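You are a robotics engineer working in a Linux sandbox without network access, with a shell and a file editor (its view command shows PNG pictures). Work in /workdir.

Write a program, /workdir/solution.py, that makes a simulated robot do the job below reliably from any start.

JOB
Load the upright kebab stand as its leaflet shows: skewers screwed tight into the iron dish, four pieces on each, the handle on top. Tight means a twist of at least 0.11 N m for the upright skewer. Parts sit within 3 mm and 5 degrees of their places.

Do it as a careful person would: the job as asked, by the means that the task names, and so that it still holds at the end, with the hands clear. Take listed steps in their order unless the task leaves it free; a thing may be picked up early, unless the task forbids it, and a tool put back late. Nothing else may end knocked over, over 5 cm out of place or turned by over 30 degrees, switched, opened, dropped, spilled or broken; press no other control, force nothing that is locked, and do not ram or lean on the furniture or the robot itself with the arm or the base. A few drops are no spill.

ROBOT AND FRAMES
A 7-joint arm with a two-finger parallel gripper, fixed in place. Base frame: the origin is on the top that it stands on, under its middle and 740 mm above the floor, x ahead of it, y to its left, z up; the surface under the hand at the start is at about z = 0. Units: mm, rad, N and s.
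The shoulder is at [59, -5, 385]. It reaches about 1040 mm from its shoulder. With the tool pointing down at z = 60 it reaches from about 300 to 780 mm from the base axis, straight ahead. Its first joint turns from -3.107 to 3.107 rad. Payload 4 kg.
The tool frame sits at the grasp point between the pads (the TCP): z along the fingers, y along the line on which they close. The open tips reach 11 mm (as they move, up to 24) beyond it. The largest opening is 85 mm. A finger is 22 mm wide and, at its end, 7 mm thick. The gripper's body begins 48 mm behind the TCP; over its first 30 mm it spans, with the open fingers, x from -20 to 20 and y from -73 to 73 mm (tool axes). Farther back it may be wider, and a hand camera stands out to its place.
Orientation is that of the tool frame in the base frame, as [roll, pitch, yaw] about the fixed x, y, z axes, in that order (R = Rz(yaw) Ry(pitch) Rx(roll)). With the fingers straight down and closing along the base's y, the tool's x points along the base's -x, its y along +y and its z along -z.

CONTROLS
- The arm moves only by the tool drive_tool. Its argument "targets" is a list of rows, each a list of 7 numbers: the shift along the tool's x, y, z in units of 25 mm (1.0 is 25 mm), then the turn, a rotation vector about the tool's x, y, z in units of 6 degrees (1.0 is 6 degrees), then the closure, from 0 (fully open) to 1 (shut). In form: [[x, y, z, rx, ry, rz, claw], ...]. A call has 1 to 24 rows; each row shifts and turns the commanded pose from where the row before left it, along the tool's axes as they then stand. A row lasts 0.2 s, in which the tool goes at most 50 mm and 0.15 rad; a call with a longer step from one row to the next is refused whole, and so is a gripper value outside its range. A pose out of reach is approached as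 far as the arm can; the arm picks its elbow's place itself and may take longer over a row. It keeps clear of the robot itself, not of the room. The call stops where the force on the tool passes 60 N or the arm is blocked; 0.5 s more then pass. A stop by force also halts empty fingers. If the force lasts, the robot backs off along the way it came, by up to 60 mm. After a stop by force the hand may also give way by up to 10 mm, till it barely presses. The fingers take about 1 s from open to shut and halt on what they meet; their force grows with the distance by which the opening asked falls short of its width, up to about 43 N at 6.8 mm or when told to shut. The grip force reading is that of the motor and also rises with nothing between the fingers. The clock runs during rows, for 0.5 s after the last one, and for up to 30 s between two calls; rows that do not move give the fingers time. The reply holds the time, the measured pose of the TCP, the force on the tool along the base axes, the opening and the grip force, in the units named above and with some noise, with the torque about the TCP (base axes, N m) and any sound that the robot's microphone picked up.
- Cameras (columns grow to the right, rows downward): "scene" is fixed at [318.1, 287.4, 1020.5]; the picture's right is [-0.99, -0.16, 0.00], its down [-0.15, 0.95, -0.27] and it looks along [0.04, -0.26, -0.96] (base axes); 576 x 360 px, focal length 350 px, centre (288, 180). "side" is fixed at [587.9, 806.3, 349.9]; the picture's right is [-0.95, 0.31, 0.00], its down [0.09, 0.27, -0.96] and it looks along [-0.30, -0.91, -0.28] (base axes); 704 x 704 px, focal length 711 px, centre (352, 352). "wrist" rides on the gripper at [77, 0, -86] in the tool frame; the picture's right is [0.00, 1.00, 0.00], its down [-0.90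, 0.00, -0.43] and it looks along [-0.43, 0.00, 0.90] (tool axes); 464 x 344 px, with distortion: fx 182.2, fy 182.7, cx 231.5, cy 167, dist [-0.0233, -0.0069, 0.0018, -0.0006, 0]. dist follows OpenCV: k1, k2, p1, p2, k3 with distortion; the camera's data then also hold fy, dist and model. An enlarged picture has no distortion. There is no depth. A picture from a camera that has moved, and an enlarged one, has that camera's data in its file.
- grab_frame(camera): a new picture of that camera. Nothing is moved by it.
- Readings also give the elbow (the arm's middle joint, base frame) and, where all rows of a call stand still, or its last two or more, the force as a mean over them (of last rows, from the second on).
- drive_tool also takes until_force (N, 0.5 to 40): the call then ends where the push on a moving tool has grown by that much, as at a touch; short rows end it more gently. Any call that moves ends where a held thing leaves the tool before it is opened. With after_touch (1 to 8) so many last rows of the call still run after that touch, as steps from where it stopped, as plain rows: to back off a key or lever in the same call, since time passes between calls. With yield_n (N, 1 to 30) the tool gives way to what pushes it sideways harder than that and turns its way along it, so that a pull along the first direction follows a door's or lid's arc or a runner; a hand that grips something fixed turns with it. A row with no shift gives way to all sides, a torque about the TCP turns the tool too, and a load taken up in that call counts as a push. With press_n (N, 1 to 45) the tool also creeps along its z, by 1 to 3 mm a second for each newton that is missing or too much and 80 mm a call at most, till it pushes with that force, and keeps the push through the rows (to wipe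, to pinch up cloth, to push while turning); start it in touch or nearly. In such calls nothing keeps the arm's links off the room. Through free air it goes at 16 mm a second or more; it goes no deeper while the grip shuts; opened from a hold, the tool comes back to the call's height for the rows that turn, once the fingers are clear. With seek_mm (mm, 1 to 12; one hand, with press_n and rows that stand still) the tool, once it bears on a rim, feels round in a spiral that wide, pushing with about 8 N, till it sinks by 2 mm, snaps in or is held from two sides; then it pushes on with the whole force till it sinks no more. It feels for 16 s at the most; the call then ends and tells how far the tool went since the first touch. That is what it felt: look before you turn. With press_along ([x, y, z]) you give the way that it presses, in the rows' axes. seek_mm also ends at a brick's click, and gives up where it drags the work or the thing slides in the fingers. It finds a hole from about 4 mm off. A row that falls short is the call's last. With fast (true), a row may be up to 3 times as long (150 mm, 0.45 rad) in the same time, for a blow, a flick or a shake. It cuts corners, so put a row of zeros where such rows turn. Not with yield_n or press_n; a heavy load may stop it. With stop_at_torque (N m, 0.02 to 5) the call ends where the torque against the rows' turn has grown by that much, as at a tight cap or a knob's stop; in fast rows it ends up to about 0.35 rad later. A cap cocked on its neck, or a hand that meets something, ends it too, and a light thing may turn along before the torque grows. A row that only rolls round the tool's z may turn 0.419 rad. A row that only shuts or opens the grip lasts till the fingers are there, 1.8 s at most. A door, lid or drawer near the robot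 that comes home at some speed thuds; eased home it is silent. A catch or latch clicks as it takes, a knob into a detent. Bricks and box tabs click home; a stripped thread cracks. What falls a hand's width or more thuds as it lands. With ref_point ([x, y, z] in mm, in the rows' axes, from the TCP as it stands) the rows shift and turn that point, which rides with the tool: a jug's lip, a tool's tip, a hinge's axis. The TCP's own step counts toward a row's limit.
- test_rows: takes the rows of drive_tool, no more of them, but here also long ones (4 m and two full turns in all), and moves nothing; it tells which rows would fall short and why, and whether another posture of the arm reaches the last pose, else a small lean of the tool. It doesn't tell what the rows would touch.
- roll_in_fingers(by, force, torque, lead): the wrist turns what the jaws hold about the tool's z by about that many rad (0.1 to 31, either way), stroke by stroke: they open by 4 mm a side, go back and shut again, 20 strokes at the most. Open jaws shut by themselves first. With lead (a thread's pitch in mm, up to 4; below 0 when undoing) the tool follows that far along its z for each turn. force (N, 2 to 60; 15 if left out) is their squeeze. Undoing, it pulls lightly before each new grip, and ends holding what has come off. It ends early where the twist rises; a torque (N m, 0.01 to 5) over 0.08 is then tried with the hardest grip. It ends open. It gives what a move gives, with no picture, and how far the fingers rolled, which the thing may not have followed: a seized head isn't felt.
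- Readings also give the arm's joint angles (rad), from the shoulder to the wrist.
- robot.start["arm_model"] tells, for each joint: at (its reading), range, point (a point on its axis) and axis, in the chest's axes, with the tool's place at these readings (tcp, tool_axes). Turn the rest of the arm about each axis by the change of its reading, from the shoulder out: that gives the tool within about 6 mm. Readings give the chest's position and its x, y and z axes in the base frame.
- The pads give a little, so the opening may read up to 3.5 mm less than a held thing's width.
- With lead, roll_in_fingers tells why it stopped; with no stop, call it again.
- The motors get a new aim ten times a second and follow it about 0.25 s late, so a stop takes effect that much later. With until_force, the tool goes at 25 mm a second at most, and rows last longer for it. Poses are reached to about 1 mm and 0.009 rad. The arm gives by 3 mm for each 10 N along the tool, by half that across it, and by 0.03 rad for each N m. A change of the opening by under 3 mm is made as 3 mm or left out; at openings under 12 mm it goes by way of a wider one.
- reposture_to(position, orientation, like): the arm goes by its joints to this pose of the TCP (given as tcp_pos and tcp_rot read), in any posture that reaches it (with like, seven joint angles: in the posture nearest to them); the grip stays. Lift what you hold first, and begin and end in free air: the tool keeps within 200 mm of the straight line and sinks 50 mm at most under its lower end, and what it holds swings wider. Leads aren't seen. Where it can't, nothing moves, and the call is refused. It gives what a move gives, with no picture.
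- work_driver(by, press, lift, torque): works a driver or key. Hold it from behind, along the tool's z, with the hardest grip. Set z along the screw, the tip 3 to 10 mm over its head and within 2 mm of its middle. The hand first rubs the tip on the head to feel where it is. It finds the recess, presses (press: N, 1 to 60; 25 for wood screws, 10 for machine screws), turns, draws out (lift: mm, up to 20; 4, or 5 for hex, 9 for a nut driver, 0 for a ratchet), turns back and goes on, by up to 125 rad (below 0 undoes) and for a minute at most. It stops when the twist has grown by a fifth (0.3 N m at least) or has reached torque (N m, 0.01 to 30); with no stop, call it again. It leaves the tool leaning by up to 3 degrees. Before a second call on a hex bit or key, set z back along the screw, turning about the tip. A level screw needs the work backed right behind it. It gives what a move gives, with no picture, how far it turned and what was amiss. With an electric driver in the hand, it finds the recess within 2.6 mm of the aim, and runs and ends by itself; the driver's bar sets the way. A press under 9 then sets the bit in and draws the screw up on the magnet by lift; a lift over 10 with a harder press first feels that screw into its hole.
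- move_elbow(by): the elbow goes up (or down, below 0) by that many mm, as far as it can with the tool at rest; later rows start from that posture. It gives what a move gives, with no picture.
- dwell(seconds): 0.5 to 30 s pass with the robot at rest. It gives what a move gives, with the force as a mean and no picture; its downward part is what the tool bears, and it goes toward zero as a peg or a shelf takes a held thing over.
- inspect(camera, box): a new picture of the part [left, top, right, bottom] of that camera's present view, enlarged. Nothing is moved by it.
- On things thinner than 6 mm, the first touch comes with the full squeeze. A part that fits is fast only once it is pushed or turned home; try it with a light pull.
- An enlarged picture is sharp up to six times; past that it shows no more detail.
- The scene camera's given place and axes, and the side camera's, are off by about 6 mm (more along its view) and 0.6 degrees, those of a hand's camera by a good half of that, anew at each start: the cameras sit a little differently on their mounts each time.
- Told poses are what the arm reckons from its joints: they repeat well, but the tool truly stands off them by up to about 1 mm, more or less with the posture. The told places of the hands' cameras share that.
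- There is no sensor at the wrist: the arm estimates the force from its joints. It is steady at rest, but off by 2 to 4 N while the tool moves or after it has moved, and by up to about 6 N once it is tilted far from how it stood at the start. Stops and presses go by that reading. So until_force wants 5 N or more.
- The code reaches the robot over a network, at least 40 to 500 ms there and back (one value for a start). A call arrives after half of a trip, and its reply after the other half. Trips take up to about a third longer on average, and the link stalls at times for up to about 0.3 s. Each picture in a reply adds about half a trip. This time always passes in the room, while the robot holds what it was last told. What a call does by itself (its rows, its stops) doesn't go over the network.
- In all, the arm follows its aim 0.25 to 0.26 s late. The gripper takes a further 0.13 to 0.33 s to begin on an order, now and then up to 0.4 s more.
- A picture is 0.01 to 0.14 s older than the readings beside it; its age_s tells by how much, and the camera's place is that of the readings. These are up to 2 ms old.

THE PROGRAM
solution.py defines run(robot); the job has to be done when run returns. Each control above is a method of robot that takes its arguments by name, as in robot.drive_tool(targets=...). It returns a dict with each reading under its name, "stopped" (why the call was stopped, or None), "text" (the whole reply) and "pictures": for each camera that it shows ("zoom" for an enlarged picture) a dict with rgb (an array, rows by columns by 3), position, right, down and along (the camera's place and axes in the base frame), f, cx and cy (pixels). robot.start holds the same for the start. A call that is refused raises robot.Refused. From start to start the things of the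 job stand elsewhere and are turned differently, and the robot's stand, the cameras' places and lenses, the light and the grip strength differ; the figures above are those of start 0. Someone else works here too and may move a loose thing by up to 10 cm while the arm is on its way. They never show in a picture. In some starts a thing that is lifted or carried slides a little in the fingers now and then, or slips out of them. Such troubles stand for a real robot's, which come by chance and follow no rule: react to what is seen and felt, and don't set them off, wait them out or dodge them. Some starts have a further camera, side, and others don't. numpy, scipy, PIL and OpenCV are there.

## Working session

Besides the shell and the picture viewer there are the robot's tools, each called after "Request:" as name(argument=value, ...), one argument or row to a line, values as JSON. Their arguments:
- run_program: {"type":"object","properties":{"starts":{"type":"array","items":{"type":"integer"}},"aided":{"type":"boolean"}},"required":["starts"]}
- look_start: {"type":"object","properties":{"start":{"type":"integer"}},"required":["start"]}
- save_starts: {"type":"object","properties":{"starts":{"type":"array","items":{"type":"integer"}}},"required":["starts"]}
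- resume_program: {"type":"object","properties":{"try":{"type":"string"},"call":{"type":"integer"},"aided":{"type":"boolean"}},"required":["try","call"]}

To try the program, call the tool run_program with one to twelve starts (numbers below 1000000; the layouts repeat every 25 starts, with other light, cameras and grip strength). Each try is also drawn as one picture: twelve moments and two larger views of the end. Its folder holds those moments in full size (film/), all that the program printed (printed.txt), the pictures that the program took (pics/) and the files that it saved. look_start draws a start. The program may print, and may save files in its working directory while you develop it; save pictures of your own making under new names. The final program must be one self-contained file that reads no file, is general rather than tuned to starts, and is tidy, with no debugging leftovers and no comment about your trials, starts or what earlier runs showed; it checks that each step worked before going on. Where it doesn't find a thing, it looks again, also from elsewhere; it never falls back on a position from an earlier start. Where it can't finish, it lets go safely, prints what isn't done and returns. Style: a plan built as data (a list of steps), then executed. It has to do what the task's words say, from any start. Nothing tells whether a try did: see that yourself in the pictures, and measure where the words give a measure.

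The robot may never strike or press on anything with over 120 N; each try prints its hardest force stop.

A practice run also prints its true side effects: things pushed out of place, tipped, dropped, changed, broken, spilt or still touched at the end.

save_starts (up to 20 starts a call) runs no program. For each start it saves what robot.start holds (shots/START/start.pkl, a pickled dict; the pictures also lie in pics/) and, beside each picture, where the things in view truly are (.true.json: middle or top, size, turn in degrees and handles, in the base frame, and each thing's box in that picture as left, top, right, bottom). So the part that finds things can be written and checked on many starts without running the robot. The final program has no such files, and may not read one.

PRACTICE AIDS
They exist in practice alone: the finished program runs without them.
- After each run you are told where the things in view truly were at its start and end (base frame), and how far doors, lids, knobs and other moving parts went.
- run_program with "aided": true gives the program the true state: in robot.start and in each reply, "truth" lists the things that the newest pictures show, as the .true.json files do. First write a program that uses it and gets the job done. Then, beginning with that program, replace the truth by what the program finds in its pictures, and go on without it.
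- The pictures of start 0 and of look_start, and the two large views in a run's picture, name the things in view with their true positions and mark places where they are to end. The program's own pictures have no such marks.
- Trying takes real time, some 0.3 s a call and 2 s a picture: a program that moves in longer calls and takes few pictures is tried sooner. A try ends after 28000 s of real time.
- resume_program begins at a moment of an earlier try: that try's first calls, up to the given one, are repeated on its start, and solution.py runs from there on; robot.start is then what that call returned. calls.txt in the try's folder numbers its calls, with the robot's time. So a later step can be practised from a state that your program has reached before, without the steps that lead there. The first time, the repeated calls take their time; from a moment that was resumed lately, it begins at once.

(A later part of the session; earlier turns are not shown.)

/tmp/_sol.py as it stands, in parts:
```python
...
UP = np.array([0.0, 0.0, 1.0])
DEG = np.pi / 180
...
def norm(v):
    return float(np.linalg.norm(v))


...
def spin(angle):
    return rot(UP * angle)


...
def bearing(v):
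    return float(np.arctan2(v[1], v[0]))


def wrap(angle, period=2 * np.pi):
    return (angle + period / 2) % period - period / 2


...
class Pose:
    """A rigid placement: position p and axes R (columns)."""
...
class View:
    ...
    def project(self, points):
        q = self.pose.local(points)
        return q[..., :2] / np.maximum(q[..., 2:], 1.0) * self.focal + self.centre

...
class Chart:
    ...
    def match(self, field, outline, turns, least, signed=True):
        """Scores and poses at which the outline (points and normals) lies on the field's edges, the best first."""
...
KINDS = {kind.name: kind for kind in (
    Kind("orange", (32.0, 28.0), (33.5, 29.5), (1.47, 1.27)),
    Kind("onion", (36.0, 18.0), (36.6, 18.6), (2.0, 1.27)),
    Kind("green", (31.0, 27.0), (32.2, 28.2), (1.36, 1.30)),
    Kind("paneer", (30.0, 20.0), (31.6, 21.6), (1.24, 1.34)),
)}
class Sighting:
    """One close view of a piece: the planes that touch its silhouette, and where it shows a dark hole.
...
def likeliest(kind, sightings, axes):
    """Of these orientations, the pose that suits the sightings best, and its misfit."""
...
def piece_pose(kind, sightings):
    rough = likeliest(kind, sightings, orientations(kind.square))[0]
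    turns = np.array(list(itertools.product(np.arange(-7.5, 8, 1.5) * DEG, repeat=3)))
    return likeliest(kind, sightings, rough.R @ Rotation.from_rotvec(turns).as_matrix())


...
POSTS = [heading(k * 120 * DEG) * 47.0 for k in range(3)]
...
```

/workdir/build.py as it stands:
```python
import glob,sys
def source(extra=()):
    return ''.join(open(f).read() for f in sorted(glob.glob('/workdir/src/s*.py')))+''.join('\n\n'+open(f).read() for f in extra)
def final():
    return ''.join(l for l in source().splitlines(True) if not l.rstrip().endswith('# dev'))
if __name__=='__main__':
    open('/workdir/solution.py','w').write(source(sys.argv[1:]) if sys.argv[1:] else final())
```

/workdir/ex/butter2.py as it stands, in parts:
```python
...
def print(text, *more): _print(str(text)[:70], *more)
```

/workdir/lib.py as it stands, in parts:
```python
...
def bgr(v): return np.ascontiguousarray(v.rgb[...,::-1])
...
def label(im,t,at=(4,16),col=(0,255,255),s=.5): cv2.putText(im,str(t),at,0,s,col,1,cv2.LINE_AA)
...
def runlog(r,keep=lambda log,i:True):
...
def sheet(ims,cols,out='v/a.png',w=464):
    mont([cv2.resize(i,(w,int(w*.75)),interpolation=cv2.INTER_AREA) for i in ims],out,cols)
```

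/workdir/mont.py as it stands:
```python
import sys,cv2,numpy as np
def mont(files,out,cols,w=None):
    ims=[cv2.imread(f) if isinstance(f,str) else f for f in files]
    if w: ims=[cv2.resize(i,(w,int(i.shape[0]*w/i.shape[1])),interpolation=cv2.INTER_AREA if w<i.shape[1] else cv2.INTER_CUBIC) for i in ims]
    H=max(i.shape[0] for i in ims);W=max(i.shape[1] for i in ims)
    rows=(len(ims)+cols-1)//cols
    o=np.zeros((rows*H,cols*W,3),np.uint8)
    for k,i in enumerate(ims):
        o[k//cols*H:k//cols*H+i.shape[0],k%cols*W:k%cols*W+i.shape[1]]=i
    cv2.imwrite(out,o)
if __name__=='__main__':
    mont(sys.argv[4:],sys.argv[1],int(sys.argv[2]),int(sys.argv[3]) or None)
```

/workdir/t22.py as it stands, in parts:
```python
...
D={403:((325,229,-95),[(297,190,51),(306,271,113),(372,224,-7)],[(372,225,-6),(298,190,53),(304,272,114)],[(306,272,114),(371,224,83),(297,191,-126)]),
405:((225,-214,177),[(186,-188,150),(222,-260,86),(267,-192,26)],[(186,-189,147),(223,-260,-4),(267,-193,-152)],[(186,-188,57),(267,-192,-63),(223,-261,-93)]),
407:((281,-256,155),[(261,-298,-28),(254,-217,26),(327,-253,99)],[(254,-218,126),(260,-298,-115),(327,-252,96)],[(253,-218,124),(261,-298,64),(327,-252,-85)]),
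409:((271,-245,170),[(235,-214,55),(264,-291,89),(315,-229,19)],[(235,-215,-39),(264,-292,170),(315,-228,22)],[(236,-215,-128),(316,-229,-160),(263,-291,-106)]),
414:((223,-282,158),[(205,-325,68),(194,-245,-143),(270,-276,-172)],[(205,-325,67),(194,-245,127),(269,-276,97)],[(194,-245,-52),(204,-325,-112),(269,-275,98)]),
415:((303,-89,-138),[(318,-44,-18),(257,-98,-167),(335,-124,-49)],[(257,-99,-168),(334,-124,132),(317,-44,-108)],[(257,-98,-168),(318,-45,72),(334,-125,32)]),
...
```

```bash
cd /workdir && cat t22.py; head -c 900 truths.txt; wc truths.txt; ls runs | tr '\n' ' ' | tail -c 1500; df -h . | tail -1; ls runs/025_start403; ls runs/032*
```

```text
import numpy as np,re
D={403:((325,229,-95),[(297,190,51),(306,271,113),(372,224,-7)],[(372,225,-6),(298,190,53),(304,272,114)],[(306,272,114),(371,224,83),(297,191,-126)]),
405:((225,-214,177),[(186,-188,150),(222,-260,86),(267,-192,26)],[(186,-189,147),(223,-260,-4),(267,-193,-152)],[(186,-188,57),(267,-192,-63),(223,-261,-93)]),
407:((281,-256,155),[(261,-298,-28),(254,-217,26),(327,-253,99)],[(254,-218,126),(260,-298,-115),(327,-252,96)],[(253,-218,124),(261,-298,64),(327,-252,-85)]),
409:((271,-245,170),[(235,-214,55),(264,-291,89),(315,-229,19)],[(235,-215,-39),(264,-292,170),(315,-228,22)],[(236,-215,-128),(316,-229,-160),(263,-291,-106)]),
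414:((223,-282,158),[(205,-325,68),(194,-245,-143),(270,-276,-172)],[(205,-325,67),(194,-245,127),(269,-276,97)],[(194,-245,-52),(204,-325,-112),(269,-275,98)]),
415:((303,-89,-138),[(318,-44,-18),(257,-98,-167),(335,-124,-49)],[(257,-99,-168),(334,-124,132),(317,-44,-108)],[(257,-98,-168),(318,-45,72),(334,-125,32)]),
417:((180,-281,167),[(146,-249,47),(226,-267,107),(170,-327,-13)],[(146,-249,137),(170,-327,-104),(225,-266,-73)],[(170,-327,78),(225,-267,18),(146,-249,138)]),
418:((401,16,-144),[(355,11,-174),(420,59,-115),(429,-21,127)],[(429,-22,-144),(355,11,5),(421,59,-24)],[(355,11,7),(429,-22,-143),(420,59,68)]),
419:((284,-169,175),[(327,-148,23),(246,-142,-126),(280,-216,176)],[(280,-216,-6),(326,-149,24),(246,-142,-35)],[(327,-150,25),(245,-142,-35),(281,-216,86)]),
420:((291,-232,1),[(251,-256,-151),(291,-185,-90),(332,-256,-30)],[(251,-257,29),(332,-256,-119),(291,-185,-90)],[(251,-257,31),(332,-255,60),(290,-185,-90)]),
423:((227,-244,170),[(272,-228,-156),(219,-291,-11),(191,-214,49)],[(219,-290,-8),(191,-214,-130),(272,-228,109)],[(191,-214,140),(219,-291,-9),(272,-228,-69)]),
424:((280,-216,171),[(272,-262,-11),(244,-187,-38),(325,-200,-65)],[(324,-199,-70),(244,-186,50),(273,-263,79)],[(324,-199,-70),(273,-262,80),(243,-186,-129)])}
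def errs(s):
    (x,y,yaw),*L=D[s]; out=[]
    for P in L:
        row=[]
        for px,py,a in P:
            b=np.degrees(np.arctan2(py-y,px-x)); k=round((b-yaw-90)/120); r=yaw+90+120*k
            row.append((round(b),(a-r+45)%90-45))
        out.append(sorted(row))
    return out
if __name__=='__main__':
  for s in D:
    t=open(f'runs/025_start{s}/log.txt').read()
    print(s,errs(s),[round(float(v)) for v in re.findall(r'release (\S+)',t)])
== start 0 [471.7, -239.6, 334.5] [3.142, 0.0, -3.142] ['scene', 'wrist', 'side'] [ 318.1  287.4 1020.5] 350.5 [0.1, 0.1, 384.9]
   green tikka cu [314, 91, 14] [31, 31, 27] -62 tilt 0 [0, 27] 
   green tikka cu [618, 172, 16] [31, 31, 27] 133 tilt 90 [0, 31] 
   green tikka cu [653, 135, 14] [31, 31, 27] -146 tilt 0 [0, 27] 
   iron drip dish [342, -119, 14] [172, 172, 27] -46 tilt 0 [0, 27] 
   onion chunk [370, 53, 9] [36, 36, 18] 140 tilt 0 [0, 18] 
   onion chunk [462, 290, 9] [36, 36, 18] -140 tilt 0 [0, 18] 
   onion chunk [570, -52, 15] [36, 36, 18] -29 tilt 45 [-6, 37] 
   orange tikka c [384, 185, 18] [32, 32, 28] -115 tilt 45 [-4, 39] 
   orange tikka c [490, 43, 26] [32, 32, 28] -87 tilt 0 [12, 40] 
   orange tikka c [520, 161, 26] [32, 32, 28] -168 tilt 0 [12, 40] 
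   paneer cube [410, -18, 10] [30, 30, 20] 52 tilt 0 [0, 20] 
   paneer cube [518, 262, 13] [30, 30, 20] 170 ti  425  5876 29682 truths.txt
007_start75 008_start0 009_start50 010_start0 013_start0 014_start1 014_start102 014_start110 014_start122 014_start16 014_start3 014_start7 014_start9 015_start0 016_start0 017_start0 018_start0 019_start0 020_start0 020_start1 020_start16 020_start2 021_start201 021_start203 021_start204 021_start205 021_start206 021_start208 021_start210 021_start211 021_start212 021_start213 021_start221 021_start222 022_start206 022_start212 023_start307 023_start309 023_start314 023_start315 023_start317 023_start319 023_start320 023_start324 024_start307 024_start309 024_start314 024_start315 025_start403 025_start405 025_start407 025_start409 025_start414 025_start415 025_start417 025_start418 025_start419 025_start420 025_start423 025_start424 026_start500 026_start501 026_start502 026_start504 026_start506 026_start508 026_start510 026_start521 027_start1000 027_start1001 027_start1002 027_start1004 027_start1006 027_start1008 027_start1010 027_start1011 027_start1012 027_start1013 027_start1016 027_start1021 028_start600 028_start603 028_start605 028_start607 028_start609 028_start614 028_start617 028_start620 029_start700 029_start703 029_start705 029_start707 029_start709 029_start714 029_start717 029_start720 030_start705 030_start801 030_start802 030_start806 030_start811 030_start816 031_start1103 031_start1105 031_start1107 031_start1109 031_start1114 031_start1115 031_start1117 031_start1118 031_start1119 031_start1120 031_start1122 031_start1123 032_start1103 032_start1122 /dev/vda        252G  9.2G   72G  12% /
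calls.txt
film
film.png
log.pkl
log.txt
pics
printed.txt
solution.py
runs/032_start1103:
calls.txt
film
film.png
log.pkl
log.txt
pics
printed.txt
solution.py

runs/032_start1122:
calls.txt
film
film.png
log.pkl
log.txt
pics
printed.txt
solution.py
```

```bash
cd /workdir && cat src/s3_view.py; grep -n "square" runs/032*/log.txt | grep -v STEP | head -30
```

```text
# --------------------------------------------------------------------------
# Pictures
# --------------------------------------------------------------------------


def sample(image, pixels):
    """The image at these pixel places (..., 2); NaN outside it."""
    flat = np.asarray(pixels, np.float32).reshape(-1, 2)
    padded = np.resize(flat, (len(flat) // 1024 + 1, 1024, 2))
    values = cv2.remap(image, padded, None, cv2.INTER_LINEAR, borderValue=(np.nan,) * 4)
    return values.reshape(-1, *image.shape[2:])[:len(flat)].reshape(pixels.shape[:-1] + image.shape[2:])


def blur(image, sigma):
    return cv2.GaussianBlur(image, (0, 0), sigma)


def slopes(image):
    """The change per pixel along the columns and the rows."""
    return np.stack([cv2.Sobel(image, cv2.CV_32F, 1, 0, scale=0.125),
                     cv2.Sobel(image, cv2.CV_32F, 0, 1, scale=0.125)], -1)


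def softened(vectors, half):
    """The vectors with their lengths eased toward one; a length of `half` gives 0.7."""
    return np.nan_to_num(vectors / np.sqrt((vectors ** 2).sum(-1, keepdims=True) + half ** 2))


def doubled(vectors):
    """The vectors with their angles doubled, so that opposite ones agree."""
    x, y = vectors[..., 0], vectors[..., 1]
    return np.stack([x * x - y * y, 2 * x * y], -1)


def tones(rgb):
    """Brightness, red against green, and yellow against blue, all as logarithms."""
    r, g, b = np.moveaxis(np.log(rgb + np.float32(12)), -1, 0)
    return np.stack([0.3 * r + 0.55 * g + 0.15 * b, r - g, (r + g) / 2 - b], -1)


class View:
    """A picture without distortion, and where it was taken from."""

    def __init__(self, picture, mount=Pose(), told=None):
        self.rgb = picture["rgb"]
        self.smooth = blur(self.rgb.astype(np.float32), 0.7)
        self.tones = tones(self.smooth)
        self.blinds = []
        self.told = told or Pose(picture["position"], Rotation.from_matrix(
            np.column_stack([picture["right"], picture["down"], picture["along"]])).as_matrix())
        self.focal = picture["f"]
        self.centre = np.array([picture["cx"], picture["cy"]]) - 0.5
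        self.seat(mount)

    def seat(self, mount):
        self.mount, self.pose = mount, self.told @ mount

    def project(self, points):
        q = self.pose.local(points)
        return q[..., :2] / np.maximum(q[..., 2:], 1.0) * self.focal + self.centre

    def at(self, points):
        return sample(self.tones, self.project(points))

    def rays(self, pixels):
        flat = (np.asarray(pixels, float) - self.centre) / self.focal
        return unit(np.concatenate([flat, np.ones_like(flat[..., :1])], -1) @ self.pose.R.T)

    def onto(self, pixels, z):
        rays = self.rays(pixels)
        return self.pose.p + rays * (z - self.pose.p[2]) / rays[..., 2:]

    def scale(self, point):
        """Pixels per millimetre at this point."""
        return self.focal / self.pose.local(point)[2]


class Chart:
    """A view redrawn from straight above, true to scale at one height."""

    def __init__(self, view, centre, reach, cell):
        self.view, self.cell = view, cell
        steps = np.arange(-int(reach / cell), int(reach / cell) + 1) * cell
        self.points = np.stack([*np.meshgrid(steps, steps), np.zeros((len(steps),) * 2)], -1) + centre
        source = blur(view.tones, max(0.3, 0.4 * cell * view.focal / norm(view.pose.p - centre)))
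        self.tones = sample(source, view.project(self.points))

    def edges(self, weights, half):
        """Where this mix of the tones rises, and which way."""
        return softened(slopes(blur(self.tones @ np.float32(weights), 0.9)) / self.cell, half)

    def match(self, field, outline, turns, least, signed=True):
        """Scores and poses at which the outline (points and normals) lies on the field's edges, the best first."""
        points, normals = outline
        half = int(np.linalg.norm(points, axis=1).max() / self.cell) + 2
        field = np.pad(field if signed else doubled(field), ((half, half), (half, half), (0, 0))).astype(np.float32)
        found = []
        for turn in turns:
            R = spin(turn)[:2, :2]
            cells = np.round(points @ R.T / self.cell).astype(int) + half
            pattern = np.zeros((2 * half + 1, 2 * half + 1, 2), np.float32)
            np.add.at(pattern, (cells[:, 1], cells[:, 0]), normals @ R.T if signed else doubled(normals @ R.T))
            scores = cv2.matchTemplate(field, pattern, cv2.TM_CCORR) / len(points)
            found += [(score, Pose(at_height(point, 0), spin(turn))) for score, point in self.peaks(scores, least, 5)]
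        return sorted(found, key=lambda match: -match[0])

    def peaks(self, scores, least, size):
        top = (scores == cv2.dilate(scores, np.ones((size, size)))) & (scores > least)
        return sorted(zip(scores[top].tolist(), self.points[top]), key=lambda peak: -peak[0])


def flat(points, z):
    return np.column_stack([points, np.full(len(points), z)])


def circle(radius, count=48, centre=(0, 0)):
    """Points round a circle, and their outward normals."""
    angles = np.arange(count) * 2 * np.pi / count
    normals = np.column_stack([np.cos(angles), np.sin(angles)])
    return normals * radius + centre, normals


def polygon(corners, spacing, closed=True):
    """Points along the sides between counter-clockwise corners, and their outward normals."""
    corners = np.array(corners, float)
    points, normals = [], []
    for a, b in zip(corners if closed else corners[:-1], np.roll(corners, -1, 0)):
        count = max(1, round(norm(b - a) / spacing))
        points.append(a + (np.arange(count)[:, None] + 0.5) / count * (b - a))
        normals.append(np.tile(unit([b[1] - a[1], a[0] - b[0]]), (count, 1)))
    return np.vstack(points), np.vstack(normals)


def rectangle(size, spacing):
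    return polygon(np.array([[-1, -1], [1, -1], [1, 1], [-1, 1]]) * size[:2] / 2, spacing)


class Cameras:
    """Takes the pictures. `mount` is how the hand camera truly sits against its told place."""

    def __init__(self, robot, arm):
        self.robot, self.arm = robot, arm
        self.lens = robot.start["pictures"]["wrist"]
        self.on_hand = arm.pose.inverse() @ View(self.lens).told
        self.mount = Pose()

    def scene(self):
        return View(self.robot.grab_frame(camera="scene")["pictures"]["scene"])

    def wide(self):
        height, width = self.lens["rgb"].shape[:2]
        return self.enlarged([0, 0, width, height])

    def close(self, points, margin):
        """A picture from the hand that shows these points with a margin in millimetres."""
        q = (self.arm.pose @ self.on_hand @ self.mount).local(np.atleast_2d(points))
        pixels = q[:, :2] / q[:, 2:] * self.lens["f"] + [self.lens["cx"], self.lens["cy"]]
        spread = margin * self.lens["f"] * np.linalg.norm(q, axis=1, keepdims=True) / q[:, 2:] ** 2
        low, high = (pixels - spread).min(0), (pixels + spread).max(0)
        full = np.array(self.lens["rgb"].shape[1::-1])
        size = full * np.clip(((high - low) / full).max(), 1 / 6, 1)
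        corner = np.clip((low + high - size) / 2, 0, full - size)
        return self.enlarged(np.round([*corner, *(corner + size)]).astype(int).tolist())

    def enlarged(self, box):
        picture = self.robot.inspect(camera="wrist", box=box)["pictures"]["zoom"]
        view = View(picture, self.mount, self.arm.pose @ self.on_hand)
        view.raw, view.hand, view.w = picture, self.arm.pose, self.arm.opening  # dev
        view.blinds = finger_solids(self.arm.pose, self.arm.opening)
        return view
runs/032_start1103/log.txt:108:107 square orange 31.10 5.90 [0.97 0.54 0.7 ]
runs/032_start1103/log.txt:121:120 square orange 31.10 5.70 [0.88 1.5  1.83]
runs/032_start1103/log.txt:158:157 square orange 31.10 5.70 [ 1.42  1.77 -0.92]
runs/032_start1103/log.txt:199:198 square green 30.10 4.40 [0.2  1.41 2.03]
runs/032_start1103/log.txt:215:214 square green 30.10 4.30 [0.67 1.   1.13]
runs/032_start1103/log.txt:228:227 square green 30.10 4.40 [ 0.99  3.08 -0.61]
runs/032_start1103/log.txt:241:240 square paneer 29.00 4.00 [ 1.41 -0.8   1.69]
runs/032_start1103/log.txt:254:253 square paneer 29.00 4.20 [-1.18 -0.53  0.58]
runs/032_start1103/log.txt:277:276 square paneer 29.00 4.60 [ 0.69  0.97 -0.37]
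runs/032_start1122/log.txt:115:114 square orange 31.20 5.60 [-0.35 -0.68 -1.17]
runs/032_start1122/log.txt:128:127 square orange 31.20 5.30 [-1.61 -1.13  0.81]
runs/032_start1122/log.txt:141:140 square orange 30.80 5.40 [ 0.28 -0.65  0.14]
runs/032_start1122/log.txt:181:180 square green 30.00 4.80 [-1.31 -0.47  0.81]
runs/032_start1122/log.txt:194:193 square green 29.60 4.40 [-1.22 -0.77  1.12]
runs/032_start1122/log.txt:207:206 square green 30.00 5.50 [-0.52 -0.93  2.25]
runs/032_start1122/log.txt:220:219 square paneer 28.80 5.20 [-1.27 -0.51  1.26]
runs/032_start1122/log.txt:233:232 square paneer 28.80 5.10 [-0.53  0.34  1.48]
runs/032_start1122/log.txt:246:245 square paneer 28.80 5.30 [-2.3   0.55  0.12]
```

```bash
cd /workdir && cat > t47.py <<'E'
from lib import *
from t22 import D
import multiprocessing as mp
def one(s):
    L=runlog(f'025_start{s}',lambda log,i:log[i]['tag'] in('height','handle on'))
    dish=Pose(*L['world']['dish']); base=L['tones']; out=[]; ims=[]
    Z={'orange':48,'green':93.5,'paneer':117}
    T=dict(zip(('orange','green','paneer'),D[s][1:]))
    for e in L['log']:
        if e['tag']=='height' and e['values'][0] in Z: items=[(e['values'][0],e['views'],None)]
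        elif e['tag']=='handle on': items=[('paneer',e['views'],k) for k in range(3)]
        else: continue
        for name,vs,k in items:
            if k is None:
                k=min(range(3),key=lambda k:norm(vs[0].project(dish(POSTS[k]+UP*Z[name]))-np.array(vs[0].rgb.shape[1::-1])/2))
            seat=dish@Pose(POSTS[k]+UP*Z[name],spin(bearing(POSTS[k])))
            tr=min(T[name],key=lambda t:norm(np.array(t[:2])-seat.p[:2]))
            true=(tr[2]-seat.yaw/DEG+45)%90-45
            S=[Sighting(v,KINDS[name],seat.p,base,28) for v in vs]
            S=[x for x in S if x.area>400]
            if not S: out.append((name,len(vs),true,np.nan,9,0)); continue
            axes=np.array([seat.R@spin(t*DEG) for t in np.arange(-45,45,.5)])
            p,m=likeliest(KINDS[name],S,axes)
            got=(wrap(p.yaw-seat.yaw)/DEG+45)%90-45
            out.append((name,len(vs),true,got,m,norm(p.p-seat.p)))
            for x in S[:1]:
                im=bgr(x.view); cv2.polylines(im,[x.hull],True,(0,0,255),1); label(im,f'{s} {name} {true:.0f} {got:.0f} m{m:.2f}',s=.8,at=(4,24)); ims.append((abs(got-true),im))
    return s,out,ims
if __name__=='__main__':
    R=mp.Pool(4).map(one,list(D))
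    A=[o for s,out,ims in R for o in out]
    for name,n in (('orange',1),('green',1),('paneer',1),('paneer',2)):
        a=np.array([o[2:] for o in A if o[0]==name and o[1]==n]); d=a[:,1]-a[:,0]
        print(name,n,len(a),'err',np.sort(d).round().astype(int).tolist(),'misfit',np.nanpercentile(a[:,2],[50,90,100]),'off',np.nanpercentile(a[:,3],[50,90,100]))
    ims=sorted((i for r in R for i in r[2]),key=lambda i:-i[0])[:12]
    sheet([i for _,i in ims],4,w=400)
E
nproc; time python t47.py
```

```text
2
orange 1 36 err [-5, -4, -4, -4, -4, -3, -3, -3, -3, -2, -2, -1, -1, -1, -1, -1, 0, 0, 0, 0, 0, 0, 0, 1, 1, 1, 1, 1, 1, 1, 1, 2, 2, 2, 3, 3] misfit [0.2  0.37 0.4 ] off [4.67 8.49 9.31]
green 1 39 err [-1, -1, -1, 0, 0, 0, 0, 0, 0, 1, 1, 1, 1, 1, 1, 1, 1, 1, 1, 1, 1, 1, 1, 1, 2, 2, 2, 2, 2, 2, 2, 2, 3, 3, 4, 5, -9223372036854775808, -9223372036854775808, -9223372036854775808] misfit [0.11 0.17 9.  ] off [1.92 3.68 4.17]
paneer 1 39 err [-8, -6, -3, -2, -2, -2, -1, -1, -1, -1, -1, -1, -1, -1, -1, -1, -1, 0, 0, 0, 0, 0, 0, 0, 0, 0, 0, 0, 1, 1, 1, 1, 1, 2, 2, 2, -9223372036854775808, -9223372036854775808, -9223372036854775808] misfit [0.1  0.94 9.  ] off [ 1.66  5.02 24.34]
paneer 2 36 err [-29, -4, -4, -3, -2, -1, -1, -1, -1, -1, -1, -1, -1, -1, 0, 0, 0, 0, 0, 0, 0, 0, 0, 0, 0, 1, 1, 1, 1, 1, 1, 1, 1, 2, 2, 26] misfit [0.93 1.33 1.72] off [ 1.26  4.83 21.28]/workdir/t47.py:34: RuntimeWarning: invalid value encountered in cast
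  print(name,n,len(a),'err',np.sort(d).round().astype(int).tolist(),'misfit',np.nanpercentile(a[:,2],[50,90,100]),'off',np.nanpercentile(a[:,3],[50,90,100]))

real	0m7.847s
user	0m13.527s
sys	0m0.853s
```

View /workdir/v/a.png

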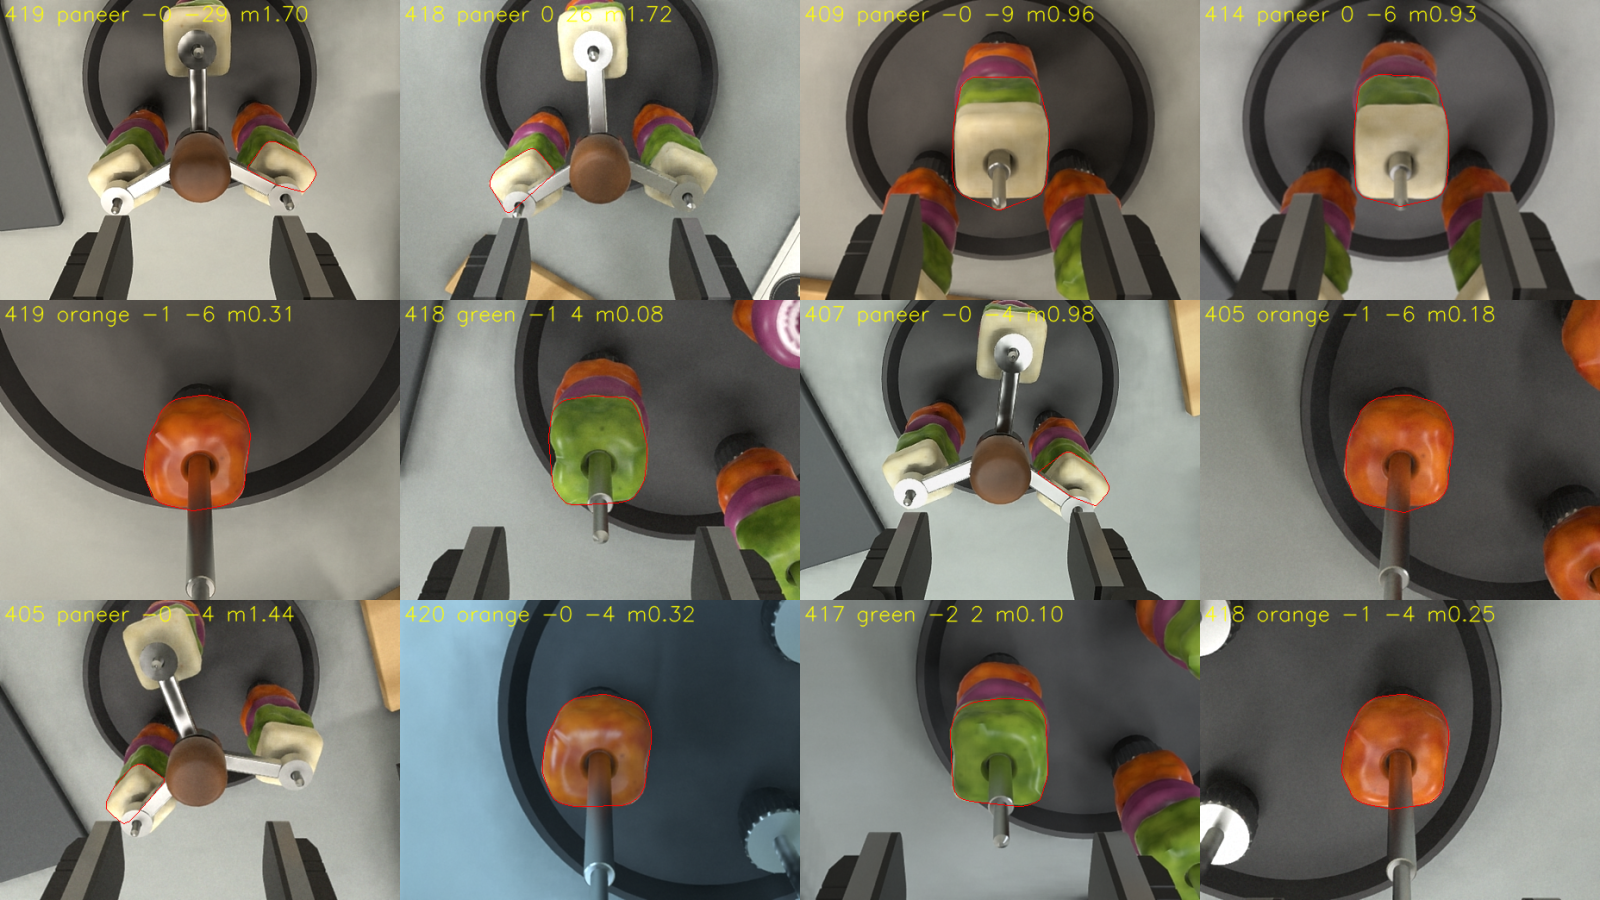

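```bash
cd /workdir && head -5 runs/031_start1103/calls.txt | cut -c1-300; wc -l runs/031_start1103/calls.txt; sed -n 455,470p runs/031_start1103/calls.txt | cut -c1-260; grep -n "def grip" -A32 src/s2_arm.py
```

```text
1 2.0 s drive_tool
2 3.8 s drive_tool
3 4.0 s grab_frame
4 4.3 s test_rows
5 8.0 s drive_tool
858 runs/031_start1103/calls.txt
455 826.8 s test_rows
456 830.9 s drive_tool
457 831.1 s inspect
458 832.9 s drive_tool
459 835.2 s drive_tool
460 836.5 s drive_tool
461 837.8 s drive_tool
462 840.0 s drive_tool
463 841.7 s drive_tool
464 844.4 s drive_tool
465 844.7 s test_rows
466 850.1 s drive_tool
467 850.3 s inspect
468 850.7 s inspect
469 853.4 s drive_tool
470 863.0 s reposture_to
248:    def grip(self, opening):
249-        """Opens or shuts the fingers. The order is given again if they halt on nothing."""
250-        self.asked = min(opening, FULL_OPENING)
251-        for _ in range(4):
252-            self.read(self.robot.drive_tool(targets=[self.still()] * 3))
253-            if abs(self.opening - self.asked) < 1.5 or self.opening > self.asked and self.squeeze > 2.5:
254-                break
255-
256:    def gripping(self):
257-        """Whether something keeps the fingers apart."""
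258-        return self.opening - self.asked + 0.25 * min(self.squeeze, 2.0) > 1.0
259-
260-    def rest(self):
261-        """Raises the empty hand into free air, with its fingers out of the camera's way."""
262-        self.line(self.lifted(self.pose, 200), 15.0)
263-        if self.opening < 15:
264-            self.grip(45.0)
265-
266-    def route(self, goal, margin):
267-        """A clear path to the goal: the direct one, or else the lowest one that goes over things."""
268-        balls, solids = self.balls(), self.solids()
269-        ends = clearance([self.pose, goal], balls, solids)
270-        for height in (0, 60, 100, 140, 180, 220, 260, 300, 340, 380, 420):
271-            over = [self.lifted(pose, height) for pose in (self.pose, goal)]
272-            rise = straight(self.pose, over[0]) if over[0] is not self.pose else []
273-            fall = straight(over[1], goal) if over[1] is not goal else []
274-            across = between(*over)
275-            if not all(reachable(pose, 5) for pose in across + fall):
276-                continue
277-            gaps = [clearance(part, balls, solids).min() if part else margin for part in (rise, across, fall)]
278-            if (gaps[0] >= min(ends[0], 3) - 3 and gaps[2] >= min(ends[1], 3) - 1
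279-                    and gaps[1] >= min(margin, max(ends.min(), 0.4 * margin) - 0.5)):
280-                return rise + across + fall
281-        raise Unreachable("no clear way for the hand")
282-
283-    @staticmethod
284-    def lifted(pose, height):
285-        """The pose raised to this height, drawn inward where the arm would not reach."""
286-        if pose.p[2] >= height:
287-            return pose
288-        pose = pose.raised(height - pose.p[2])
```

```bash
cd /workdir && cat > t48.py <<'E'
import glob,re,numpy as np
R={}
for f in sorted(glob.glob('runs/0[23]*/log.txt')):
    last=None
    for l in open(f):
        w=l.split()
        if len(w)>3 and w[1]=='take': last=(w[2],float(w[3]),float(w[4]))
        if len(w)>3 and w[1]=='square' and last and last[0]==w[2]: R.setdefault(w[2],[]).append((float(w[3]),float(w[3])-last[1],float(w[4])))
for k,a in R.items():
    a=np.array(a); print(k,len(a),'open',np.percentile(a[:,0],[0,5,50,95,100]),'diff',np.percentile(a[:,1],[0,5,50,95,100]).round(2),'force',np.percentile(a[:,2],[0,50,100]))
E
python t48.py
```

```text
orange 82 open [30.3   30.7   30.8   31.395 32.   ] diff [-0.6 -0.5  0.   0.4  0.9] force [ 4.8   7.55 14.1 ]
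green 61 open [29.2 29.5 29.7 30.1 30.1] diff [-0.4  0.   0.   0.4  0.4] force [ 4.3  6.5 11.7]
paneer 53 open [28.4  28.4  28.8  29.04 29.2 ] diff [-0.4  0.   0.   0.4  0.4] force [ 4.   6.7 12.9]
```

```bash
cd /workdir && grep -n "square orange 3[12]\.[5-9]\|square orange 32" runs/0[23]*/log.txt; grep -n "def still" -A8 src/s2_arm.py; grep -n "FULL_OPENING" src/s2_arm.py | head; sed -n 440,456p runs/031_start1103/calls.txt | tr '\n' ';'
cat > solution.py <<'E'
import numpy as np
def show(robot, tag, r):
    g = robot.grab_frame(camera='wrist')
    d = [t for t in g['truth'] if 'dish' in t['name']]
    o = [(t['centre'], t['yaw']) for t in g['truth'] if 'orange' in t['name'] and t['centre'][2] > 40]
    print(tag, round(r['t'], 1), r['width'], r['grasp_force'], r['tcp_pos'], np.round(np.degrees(r['tcp_rot']), 1), d and d[0]['yaw'], o)
def run(robot):
    show(robot, 'start', robot.start)
    def grip(w, n=3):
        r = robot.drive_tool(targets=[[0, 0, 0, 0, 0, 0, 1 - w / 85.2]] * n); show(robot, f'grip {w}', r)
    for w in (28.5, 28.5, 44, 28.5, 44, 28.5, 44, 26.5, 44): grip(w)
E
```

```text
runs/028_start609/log.txt:121:120 square orange 32.00 6.60 [-1.42 -1.44  2.59]
runs/028_start620/log.txt:125:124 square orange 31.70 14.10 [ 2.2  -3.23  1.12]
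245:    def still(self):
246-        return [0, 0, 0, 0, 0, 0, self.closure]
247-
248-    def grip(self, opening):
249-        """Opens or shuts the fingers. The order is given again if they halt on nothing."""
250-        self.asked = min(opening, FULL_OPENING)
251-        for _ in range(4):
252-            self.read(self.robot.drive_tool(targets=[self.still()] * 3))
253-            if abs(self.opening - self.asked) < 1.5 or self.opening > self.asked and self.squeeze > 2.5:
10:FULL_OPENING = 85.0
150:        self.asked = min(self.opening, FULL_OPENING)
154:        return float(1 - self.asked / FULL_OPENING)
167:        balls = hand_balls(round(min(FULL_OPENING, self.opening if opening is None else opening)))
250:        self.asked = min(opening, FULL_OPENING)
440 798.7 s drive_tool;441 801.0 s drive_tool;442 802.8 s drive_tool;443 802.9 s inspect;444 805.0 s drive_tool;445 805.2 s test_rows;446 809.5 s drive_tool;447 809.7 s inspect;448 812.5 s drive_tool;449 816.6 s drive_tool;450 819.0 s drive_tool;451 820.7 s drive_tool;452 823.6 s drive_tool;453 823.8 s inspect;454 826.5 s drive_tool;455 826.8 s test_rows;456 830.9 s drive_tool;
```

Request:
resume_program(
  try="031_start1103",
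  call=460,
  aided=true,
)

```text
start 1103: the program ran to its end; ended at 856 s after 19 calls; force stops 0; side effects: none; picture: runs/033_start1103/film.png
truly, at the start (base frame, mm): iron drip dish middle [325.0, 232.0, 14.0], turned -87.0 degrees; orange tikka cube middle [141.0, 477.0, 14.0], turned -116.0 degrees; orange tikka cube middle [490.0, 570.0, 14.0], turned 77.0 degrees; orange tikka cube middle [112.0, 560.0, 14.0], turned 77.0 degrees; onion chunk middle [156.0, 340.0, 9.0], turned -111.0 degrees; onion chunk middle [279.0, 598.0, 14.0], turned -2.0 degrees; onion chunk middle [281.0, 472.0, 21.0], turned -174.0 degrees; green tikka cube middle [176.0, 570.0, 26.0], turned 41.0 degrees; green tikka cube middle [337.0, 522.0, 26.0], turned 116.0 degrees; green tikka cube middle [356.0, 600.0, 16.0], turned -84.0 degrees; paneer cube middle [212.0, 407.0, 22.0], turned -41.0 degrees; paneer cube middle [418.0, 607.0, 10.0], turned 128.0 degrees; paneer cube middle [293.0, 381.0, 22.0], turned -29.0 degrees; three-armed handle middle [346.0, -85.0, 16.0], turned 24.0 degrees; upright skewer middle [222.0, 32.0, 80.0], turned -77.0 degrees; upright skewer middle [290.0, 48.0, 80.0], turned -77.0 degrees
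truly, at the end (base frame, mm): iron drip dish middle [323.0, 230.0, 14.0], turned -92.0 degrees; orange tikka cube middle [299.0, 190.0, 48.0], turned 57.0 degrees; orange tikka cube middle [301.0, 271.0, 48.0], turned 127.0 degrees; orange tikka cube middle [371.0, 228.0, 48.0], turned 0.0 degrees; onion chunk middle [156.0, 340.0, 9.0], turned -111.0 degrees; onion chunk middle [279.0, 598.0, 14.0], turned -2.0 degrees; onion chunk middle [281.0, 472.0, 21.0], turned -174.0 degrees; green tikka cube middle [176.0, 570.0, 26.0], turned 41.0 degrees; green tikka cube middle [337.0, 522.0, 26.0], turned 116.0 degrees; green tikka cube middle [356.0, 600.0, 16.0], turned -84.0 degrees; paneer cube middle [212.0, 407.0, 22.0], turned -41.0 degrees; paneer cube middle [418.0, 607.0, 10.0], turned 128.0 degrees; paneer cube middle [293.0, 381.0, 22.0], turned -29.0 degrees; three-armed handle middle [346.0, -85.0, 16.0], turned 24.0 degrees; upright skewer middle [370.0, 228.0, 84.0], turned -80.0 degrees; upright skewer middle [301.0, 271.0, 84.0], turned 42.0 degrees
start 836.5 44.1 0.1 [362.3, 228.1, 63.7] [-179.8  -24.    -1.2] -92.0 [([299.0, 190.0, 48.0], 57.0), ([301.0, 271.0, 48.0], 127.0), ([371.0, 228.0, 48.0], 1.0)]
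grip 28.5 839.0 31.1 5.3 [362.3, 228.0, 63.6] [-179.8  -24.    -1.2] -92.0 [([299.0, 190.0, 48.0], 57.0), ([301.0, 271.0, 48.0], 127.0), ([371.0, 228.0, 48.0], 0.0)]
grip 28.5 840.6 31.1 5.5 [362.3, 228.0, 63.6] [-179.8  -24.    -1.1] -92.0 [([299.0, 190.0, 48.0], 57.0), ([301.0, 271.0, 48.0], 127.0), ([371.0, 228.0, 48.0], 0.0)]
grip 44 842.6 44.1 0.2 [362.3, 228.0, 63.6] [-179.8  -24.    -1.2] -92.0 [([299.0, 190.0, 48.0], 57.0), ([301.0, 271.0, 48.0], 127.0), ([371.0, 228.0, 48.0], 0.0)]
grip 28.5 845.1 31.1 6.0 [362.3, 228.0, 63.6] [-179.8  -24.    -1.1] -92.0 [([299.0, 190.0, 48.0], 57.0), ([301.0, 271.0, 48.0], 127.0), ([371.0, 228.0, 48.0], 0.0)]
grip 44 847.1 44.1 0.0 [362.3, 228.0, 63.6] [-179.8  -24.    -1.1] -92.0 [([299.0, 190.0, 48.0], 57.0), ([301.0, 271.0, 48.0], 127.0), ([371.0, 228.0, 48.0], 0.0)]
grip 28.5 849.6 31.1 6.0 [362.3, 228.0, 63.7] [-179.8  -24.    -1.2] -92.0 [([299.0, 190.0, 48.0], 57.0), ([301.0, 271.0, 48.0], 127.0), ([371.0, 228.0, 48.0], 0.0)]
grip 44 851.6 44.1 0.0 [362.3, 228.0, 63.6] [-179.8  -24.    -1.2] -92.0 [([299.0, 190.0, 48.0], 57.0), ([301.0, 271.0, 48.0], 127.0), ([371.0, 228.0, 48.0], 0.0)]
grip 26.5 854.1 30.8 9.9 [362.2, 228.0, 63.8] [-179.8  -24.    -1.2] -92.0 [([299.0, 190.0, 48.0], 57.0), ([301.0, 271.0, 48.0], 127.0), ([371.0, 228.0, 48.0], 0.0)]
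grip 44 856.1 44.4 0.1 [362.2, 228.0, 63.7] [-179.8  -24.    -1.2] -92.0 [([299.0, 190.0, 48.0], 57.0), ([301.0, 271.0, 48.0], 127.0), ([371.0, 228.0, 48.0], 0.0)]
```

```bash
cd /workdir && sed -n 360,440p runs/031_start1103/calls.txt | sed 's/ s drive_tool/d/; s/ s inspect/I/; s/ s test_rows/T/; s/ s reposture_to/R/' | tr '\n' ';'
```

```text
360 639.8d;361 642.0d;362 643.8d;363 644.0I;364 646.0d;365 646.3T;366 650.0d;367 653.7d;368 653.9I;369 656.9d;370 661.0d;371 664.4d;372 666.1d;373 669.2d;374 669.4I;375 672.1d;376 674.4d;377 678.6R;378 678.8T;379 683.1d;380 683.3I;381 685.1d;382 687.6d;383 689.3d;384 691.0d;385 693.7d;386 694.0T;387 699.3d;388 699.5I;389 699.9I;390 700.2T;391 705.0d;392 705.1I;393 705.5T;394 710.2d;395 710.4I;396 712.0d;397 712.2T;398 717.6d;399 719.9d;400 722.1d;401 722.3I;402 724.3d;403 724.5T;404 728.0d;405 728.2I;406 731.0d;407 732.4d;408 736.5d;409 738.6d;410 740.3d;411 743.2d;412 743.4I;413 746.1d;414 746.5T;415 750.4d;416 754.1d;417 754.3I;418 756.1d;419 758.6d;420 759.9d;421 762.3d;422 764.0d;423 766.7d;424 769.4d;425 773.3R;426 773.5T;427 776.8d;428 777.0I;429 777.4I;430 777.8T;431 782.5d;432 782.6I;433 783.0T;434 787.7d;435 787.9I;436 789.5d;437 792.0d;438 796.0R;439 796.2T;440 798.7d;
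```

Request:
resume_program(
  try="031_start1103",
  call=420,
  aided=true,
)

```text
start 1103: the program ran to its end; ended at 779 s after 19 calls; force stops 0; side effects: none; picture: runs/034_start1103/film.png
truly, at the start (base frame, mm): iron drip dish middle [325.0, 232.0, 14.0], turned -87.0 degrees; orange tikka cube middle [141.0, 477.0, 14.0], turned -116.0 degrees; orange tikka cube middle [490.0, 570.0, 14.0], turned 77.0 degrees; orange tikka cube middle [112.0, 560.0, 14.0], turned 77.0 degrees; onion chunk middle [156.0, 340.0, 9.0], turned -111.0 degrees; onion chunk middle [279.0, 598.0, 14.0], turned -2.0 degrees; onion chunk middle [281.0, 472.0, 21.0], turned -174.0 degrees; green tikka cube middle [176.0, 570.0, 26.0], turned 41.0 degrees; green tikka cube middle [337.0, 522.0, 26.0], turned 116.0 degrees; green tikka cube middle [356.0, 600.0, 16.0], turned -84.0 degrees; paneer cube middle [212.0, 407.0, 22.0], turned -41.0 degrees; paneer cube middle [418.0, 607.0, 10.0], turned 128.0 degrees; paneer cube middle [293.0, 381.0, 22.0], turned -29.0 degrees; three-armed handle middle [346.0, -85.0, 16.0], turned 24.0 degrees; upright skewer middle [222.0, 32.0, 80.0], turned -77.0 degrees; upright skewer middle [290.0, 48.0, 80.0], turned -77.0 degrees
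truly, at the end (base frame, mm): iron drip dish middle [323.0, 230.0, 14.0], turned -92.0 degrees; orange tikka cube middle [299.0, 190.0, 48.0], turned 57.0 degrees; orange tikka cube middle [302.0, 271.0, 48.0], turned 127.0 degrees; orange tikka cube middle [112.0, 560.0, 14.0], turned 77.0 degrees; onion chunk middle [156.0, 340.0, 9.0], turned -111.0 degrees; onion chunk middle [279.0, 598.0, 14.0], turned -2.0 degrees; onion chunk middle [281.0, 472.0, 21.0], turned -174.0 degrees; green tikka cube middle [176.0, 570.0, 26.0], turned 41.0 degrees; green tikka cube middle [337.0, 522.0, 26.0], turned 116.0 degrees; green tikka cube middle [356.0, 600.0, 16.0], turned -84.0 degrees; paneer cube middle [212.0, 407.0, 22.0], turned -41.0 degrees; paneer cube middle [418.0, 607.0, 10.0], turned 128.0 degrees; paneer cube middle [293.0, 381.0, 22.0], turned -29.0 degrees; three-armed handle middle [346.0, -85.0, 16.0], turned 24.0 degrees; upright skewer middle [370.0, 228.0, 84.0], turned -80.0 degrees; upright skewer middle [301.0, 271.0, 84.0], turned 42.0 degrees
start 759.9 43.8 0.1 [297.7, 277.9, 64.0] [180.  -23.9 -61.6] -92.0 [([299.0, 190.0, 48.0], 57.0), ([302.0, 271.0, 48.0], 128.0)]
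grip 28.5 762.6 31.8 7.2 [297.7, 277.8, 64.0] [180.  -23.9 -61.6] -92.0 [([299.0, 190.0, 48.0], 57.0), ([302.0, 271.0, 48.0], 128.0)]
grip 28.5 764.2 31.8 7.4 [297.7, 277.8, 64.0] [180.  -23.9 -61.6] -92.0 [([299.0, 190.0, 48.0], 57.0), ([302.0, 271.0, 48.0], 128.0)]
grip 44 766.2 44.4 0.2 [297.7, 277.8, 64.0] [180.  -23.9 -61.6] -92.0 [([299.0, 190.0, 48.0], 57.0), ([302.0, 271.0, 48.0], 128.0)]
grip 28.5 768.2 32.5 6.9 [297.7, 277.9, 64.1] [180.  -23.9 -61.6] -92.0 [([299.0, 190.0, 48.0], 57.0), ([302.0, 271.0, 48.0], 127.0)]
grip 44 770.2 43.8 0.0 [297.7, 277.9, 64.0] [180.  -23.9 -61.6] -92.0 [([299.0, 190.0, 48.0], 57.0), ([302.0, 271.0, 48.0], 127.0)]
grip 28.5 772.4 32.5 6.6 [297.7, 277.9, 64.1] [180.  -23.9 -61.6] -92.0 [([299.0, 190.0, 48.0], 57.0), ([302.0, 271.0, 48.0], 127.0)]
grip 44 774.4 43.8 0.0 [297.7, 277.9, 64.1] [180.  -23.9 -61.6] -92.0 [([299.0, 190.0, 48.0], 57.0), ([302.0, 271.0, 48.0], 127.0)]
grip 26.5 776.9 31.8 10.1 [297.6, 277.9, 64.3] [180.  -23.9 -61.6] -92.0 [([299.0, 190.0, 48.0], 57.0), ([302.0, 271.0, 48.0], 127.0)]
grip 44 778.9 44.1 0.1 [297.6, 278.1, 64.0] [180.  -23.9 -61.6] -92.0 [([299.0, 190.0, 48.0], 57.0), ([302.0, 271.0, 48.0], 127.0)]
```

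```bash
cd /workdir && python build.py >/dev/null; cat > t49.py <<'E'
from lib import *
import multiprocessing as mp, re
TR={}
for l in open('truths.txt'):
    m=re.match(r'== start (\d+)',l)
    if m: cur=TR.setdefault(int(m[1]),[]); continue
    m=re.match(r'\s+(\w+) .*?\[(-?\d+), (-?\d+), (-?\d+)\] \[.*?\] (-?\d+) tilt (\d+)',l)
    if m: cur.append((m[1],np.array([float(m[i]) for i in (2,3,4)]),float(m[5]),float(m[6])))
def one(r):
    s=int(r.split('start')[1])
    L=runlog(r,lambda log,i:log[i]['tag']=='piece' and log[i]['values'][0]!='onion' and log[i]['values'][4] is not None and log[i]['values'][4]<9)
    base=L['tones']; out=[]
    for e in L['log']:
        if e['tag']!='piece' or not e['views']: continue
        name,p=e['values'][0],e['values'][3]
        t=[t for t in TR[s%25] if t[0]==name and norm(t[1]-p)<2.5 and t[3]<3]
        if not t: continue
        S=[Sighting(v,KINDS[name],p,base,30) for v in e['views']]
        if len(S)<3 or min(x.area for x in S)<450: continue
        axes=np.array([spin((t[0][2]+a)*DEG) for a in np.arange(-20,20,.5)])
        f=lambda S:wrap(likeliest(KINDS[name],S,axes)[0].yaw-t[0][2]*DEG)/DEG
        out.append((name,f(S),f(S[:2]),f(S[:1]),(wrap(piece_pose(KINDS[name],S)[0].yaw-t[0][2]*DEG)/DEG+45)%90-45))
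    return out
if __name__=='__main__':
    A=sum(mp.Pool(2).map(one,[os.path.basename(d) for d in glob.glob('runs/02[569]_*')+glob.glob('runs/028_*')]),[])
    for name in ('orange','green','paneer'):
        a=np.array([o[1:] for o in A if o[0]==name]); print(name,len(a))
        for c in range(4): print('   ',np.percentile(a[:,c],[0,5,25,50,75,95,100]),a[:,c].std().round(2))
E
time python t49.py
```

```text
multiprocessing.pool.RemoteTraceback: 
"""
Traceback (most recent call last):
  File "/workdir/t49.py", line 11, in one
    L=runlog(r,lambda log,i:log[i]['tag']=='piece' and log[i]['values'][0]!='onion' and log[i]['values'][4] is not None and log[i]['values'][4]<9)
  File "/workdir/lib.py", line 39, in runlog
    for x in e['views'] if keep(L['log'],i) else []:
                           ~~~~^^^^^^^^^^^^
ValueError: The truth value of an array with more than one element is ambiguous. Use a.any() or a.all()
"""

The above exception was the direct cause of the following exception:

Traceback (most recent call last):
  File "/workdir/t49.py", line 25, in <module>
    A=sum(mp.Pool(2).map(one,[os.path.basename(d) for d in glob.glob('runs/02[569]_*')+glob.glob('runs/028_*')]),[])
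          ~~~~~~~~~~~~~~^^^^^^^^^^^^^^^^^^^^^^^^^^^^^^^^^^^^^^^^^^^^^^^^^^^^^^^^^^^^^^^^^^^^^^^^^^^^^^^^^^^^^^^^
ValueError: The truth value of an array with more than one element is ambiguous. Use a.any() or a.all()

real	0m11.253s
user	0m16.651s
sys	0m1.815s
```

```bash
cd /workdir && sed -i "s/log\[i\]\['values'\]\[4\] is not None and log\[i\]\['values'\]\[4\]<9/log[i]['values'][-1] is not None and log[i]['values'][-1]<9/; s/name,p=e\['values'\]\[0\],e\['values'\]\[3\]/name,p=e['values'][0],e['values'][-2]/" t49.py && time python t49.py 2>&1 | tail -20
```

```text
orange 81
    [-2.5 -1.   0.5  2.   2.5  3.5  5. ] 1.51
    [-3.5 -2.   0.   2.   3.   4.   4.5] 1.86
    [-6.  -3.5 -1.   1.   2.5  5.5  7.5] 2.65
    [-2.   -1.    1.    1.98  2.6   3.46  4.52] 1.37
green 58
    [-1.  -0.5  0.   1.   1.5  2.5  3.5] 0.97
    [-2.   -1.07  0.    1.    1.5   3.08  3.5 ] 1.19
    [-3.5  -1.15  0.    1.    2.    4.5   5.5 ] 1.77
    [-1.02 -0.59  0.5   0.96  1.49  2.48  3.54] 0.95
paneer 64
    [-1.5  -1.   -0.5  -0.25  0.    0.92  1.5 ] 0.62
    [-2.  -1.5 -0.5  0.   0.   0.5  2. ] 0.68
    [-1.5  -1.43 -0.5   0.    0.    1.    2.  ] 0.73
    [-2.   -1.5  -0.68 -0.48  0.12  0.89  1.  ] 0.71
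real	0m44.409s
user	1m21.407s
sys	0m3.706s
```

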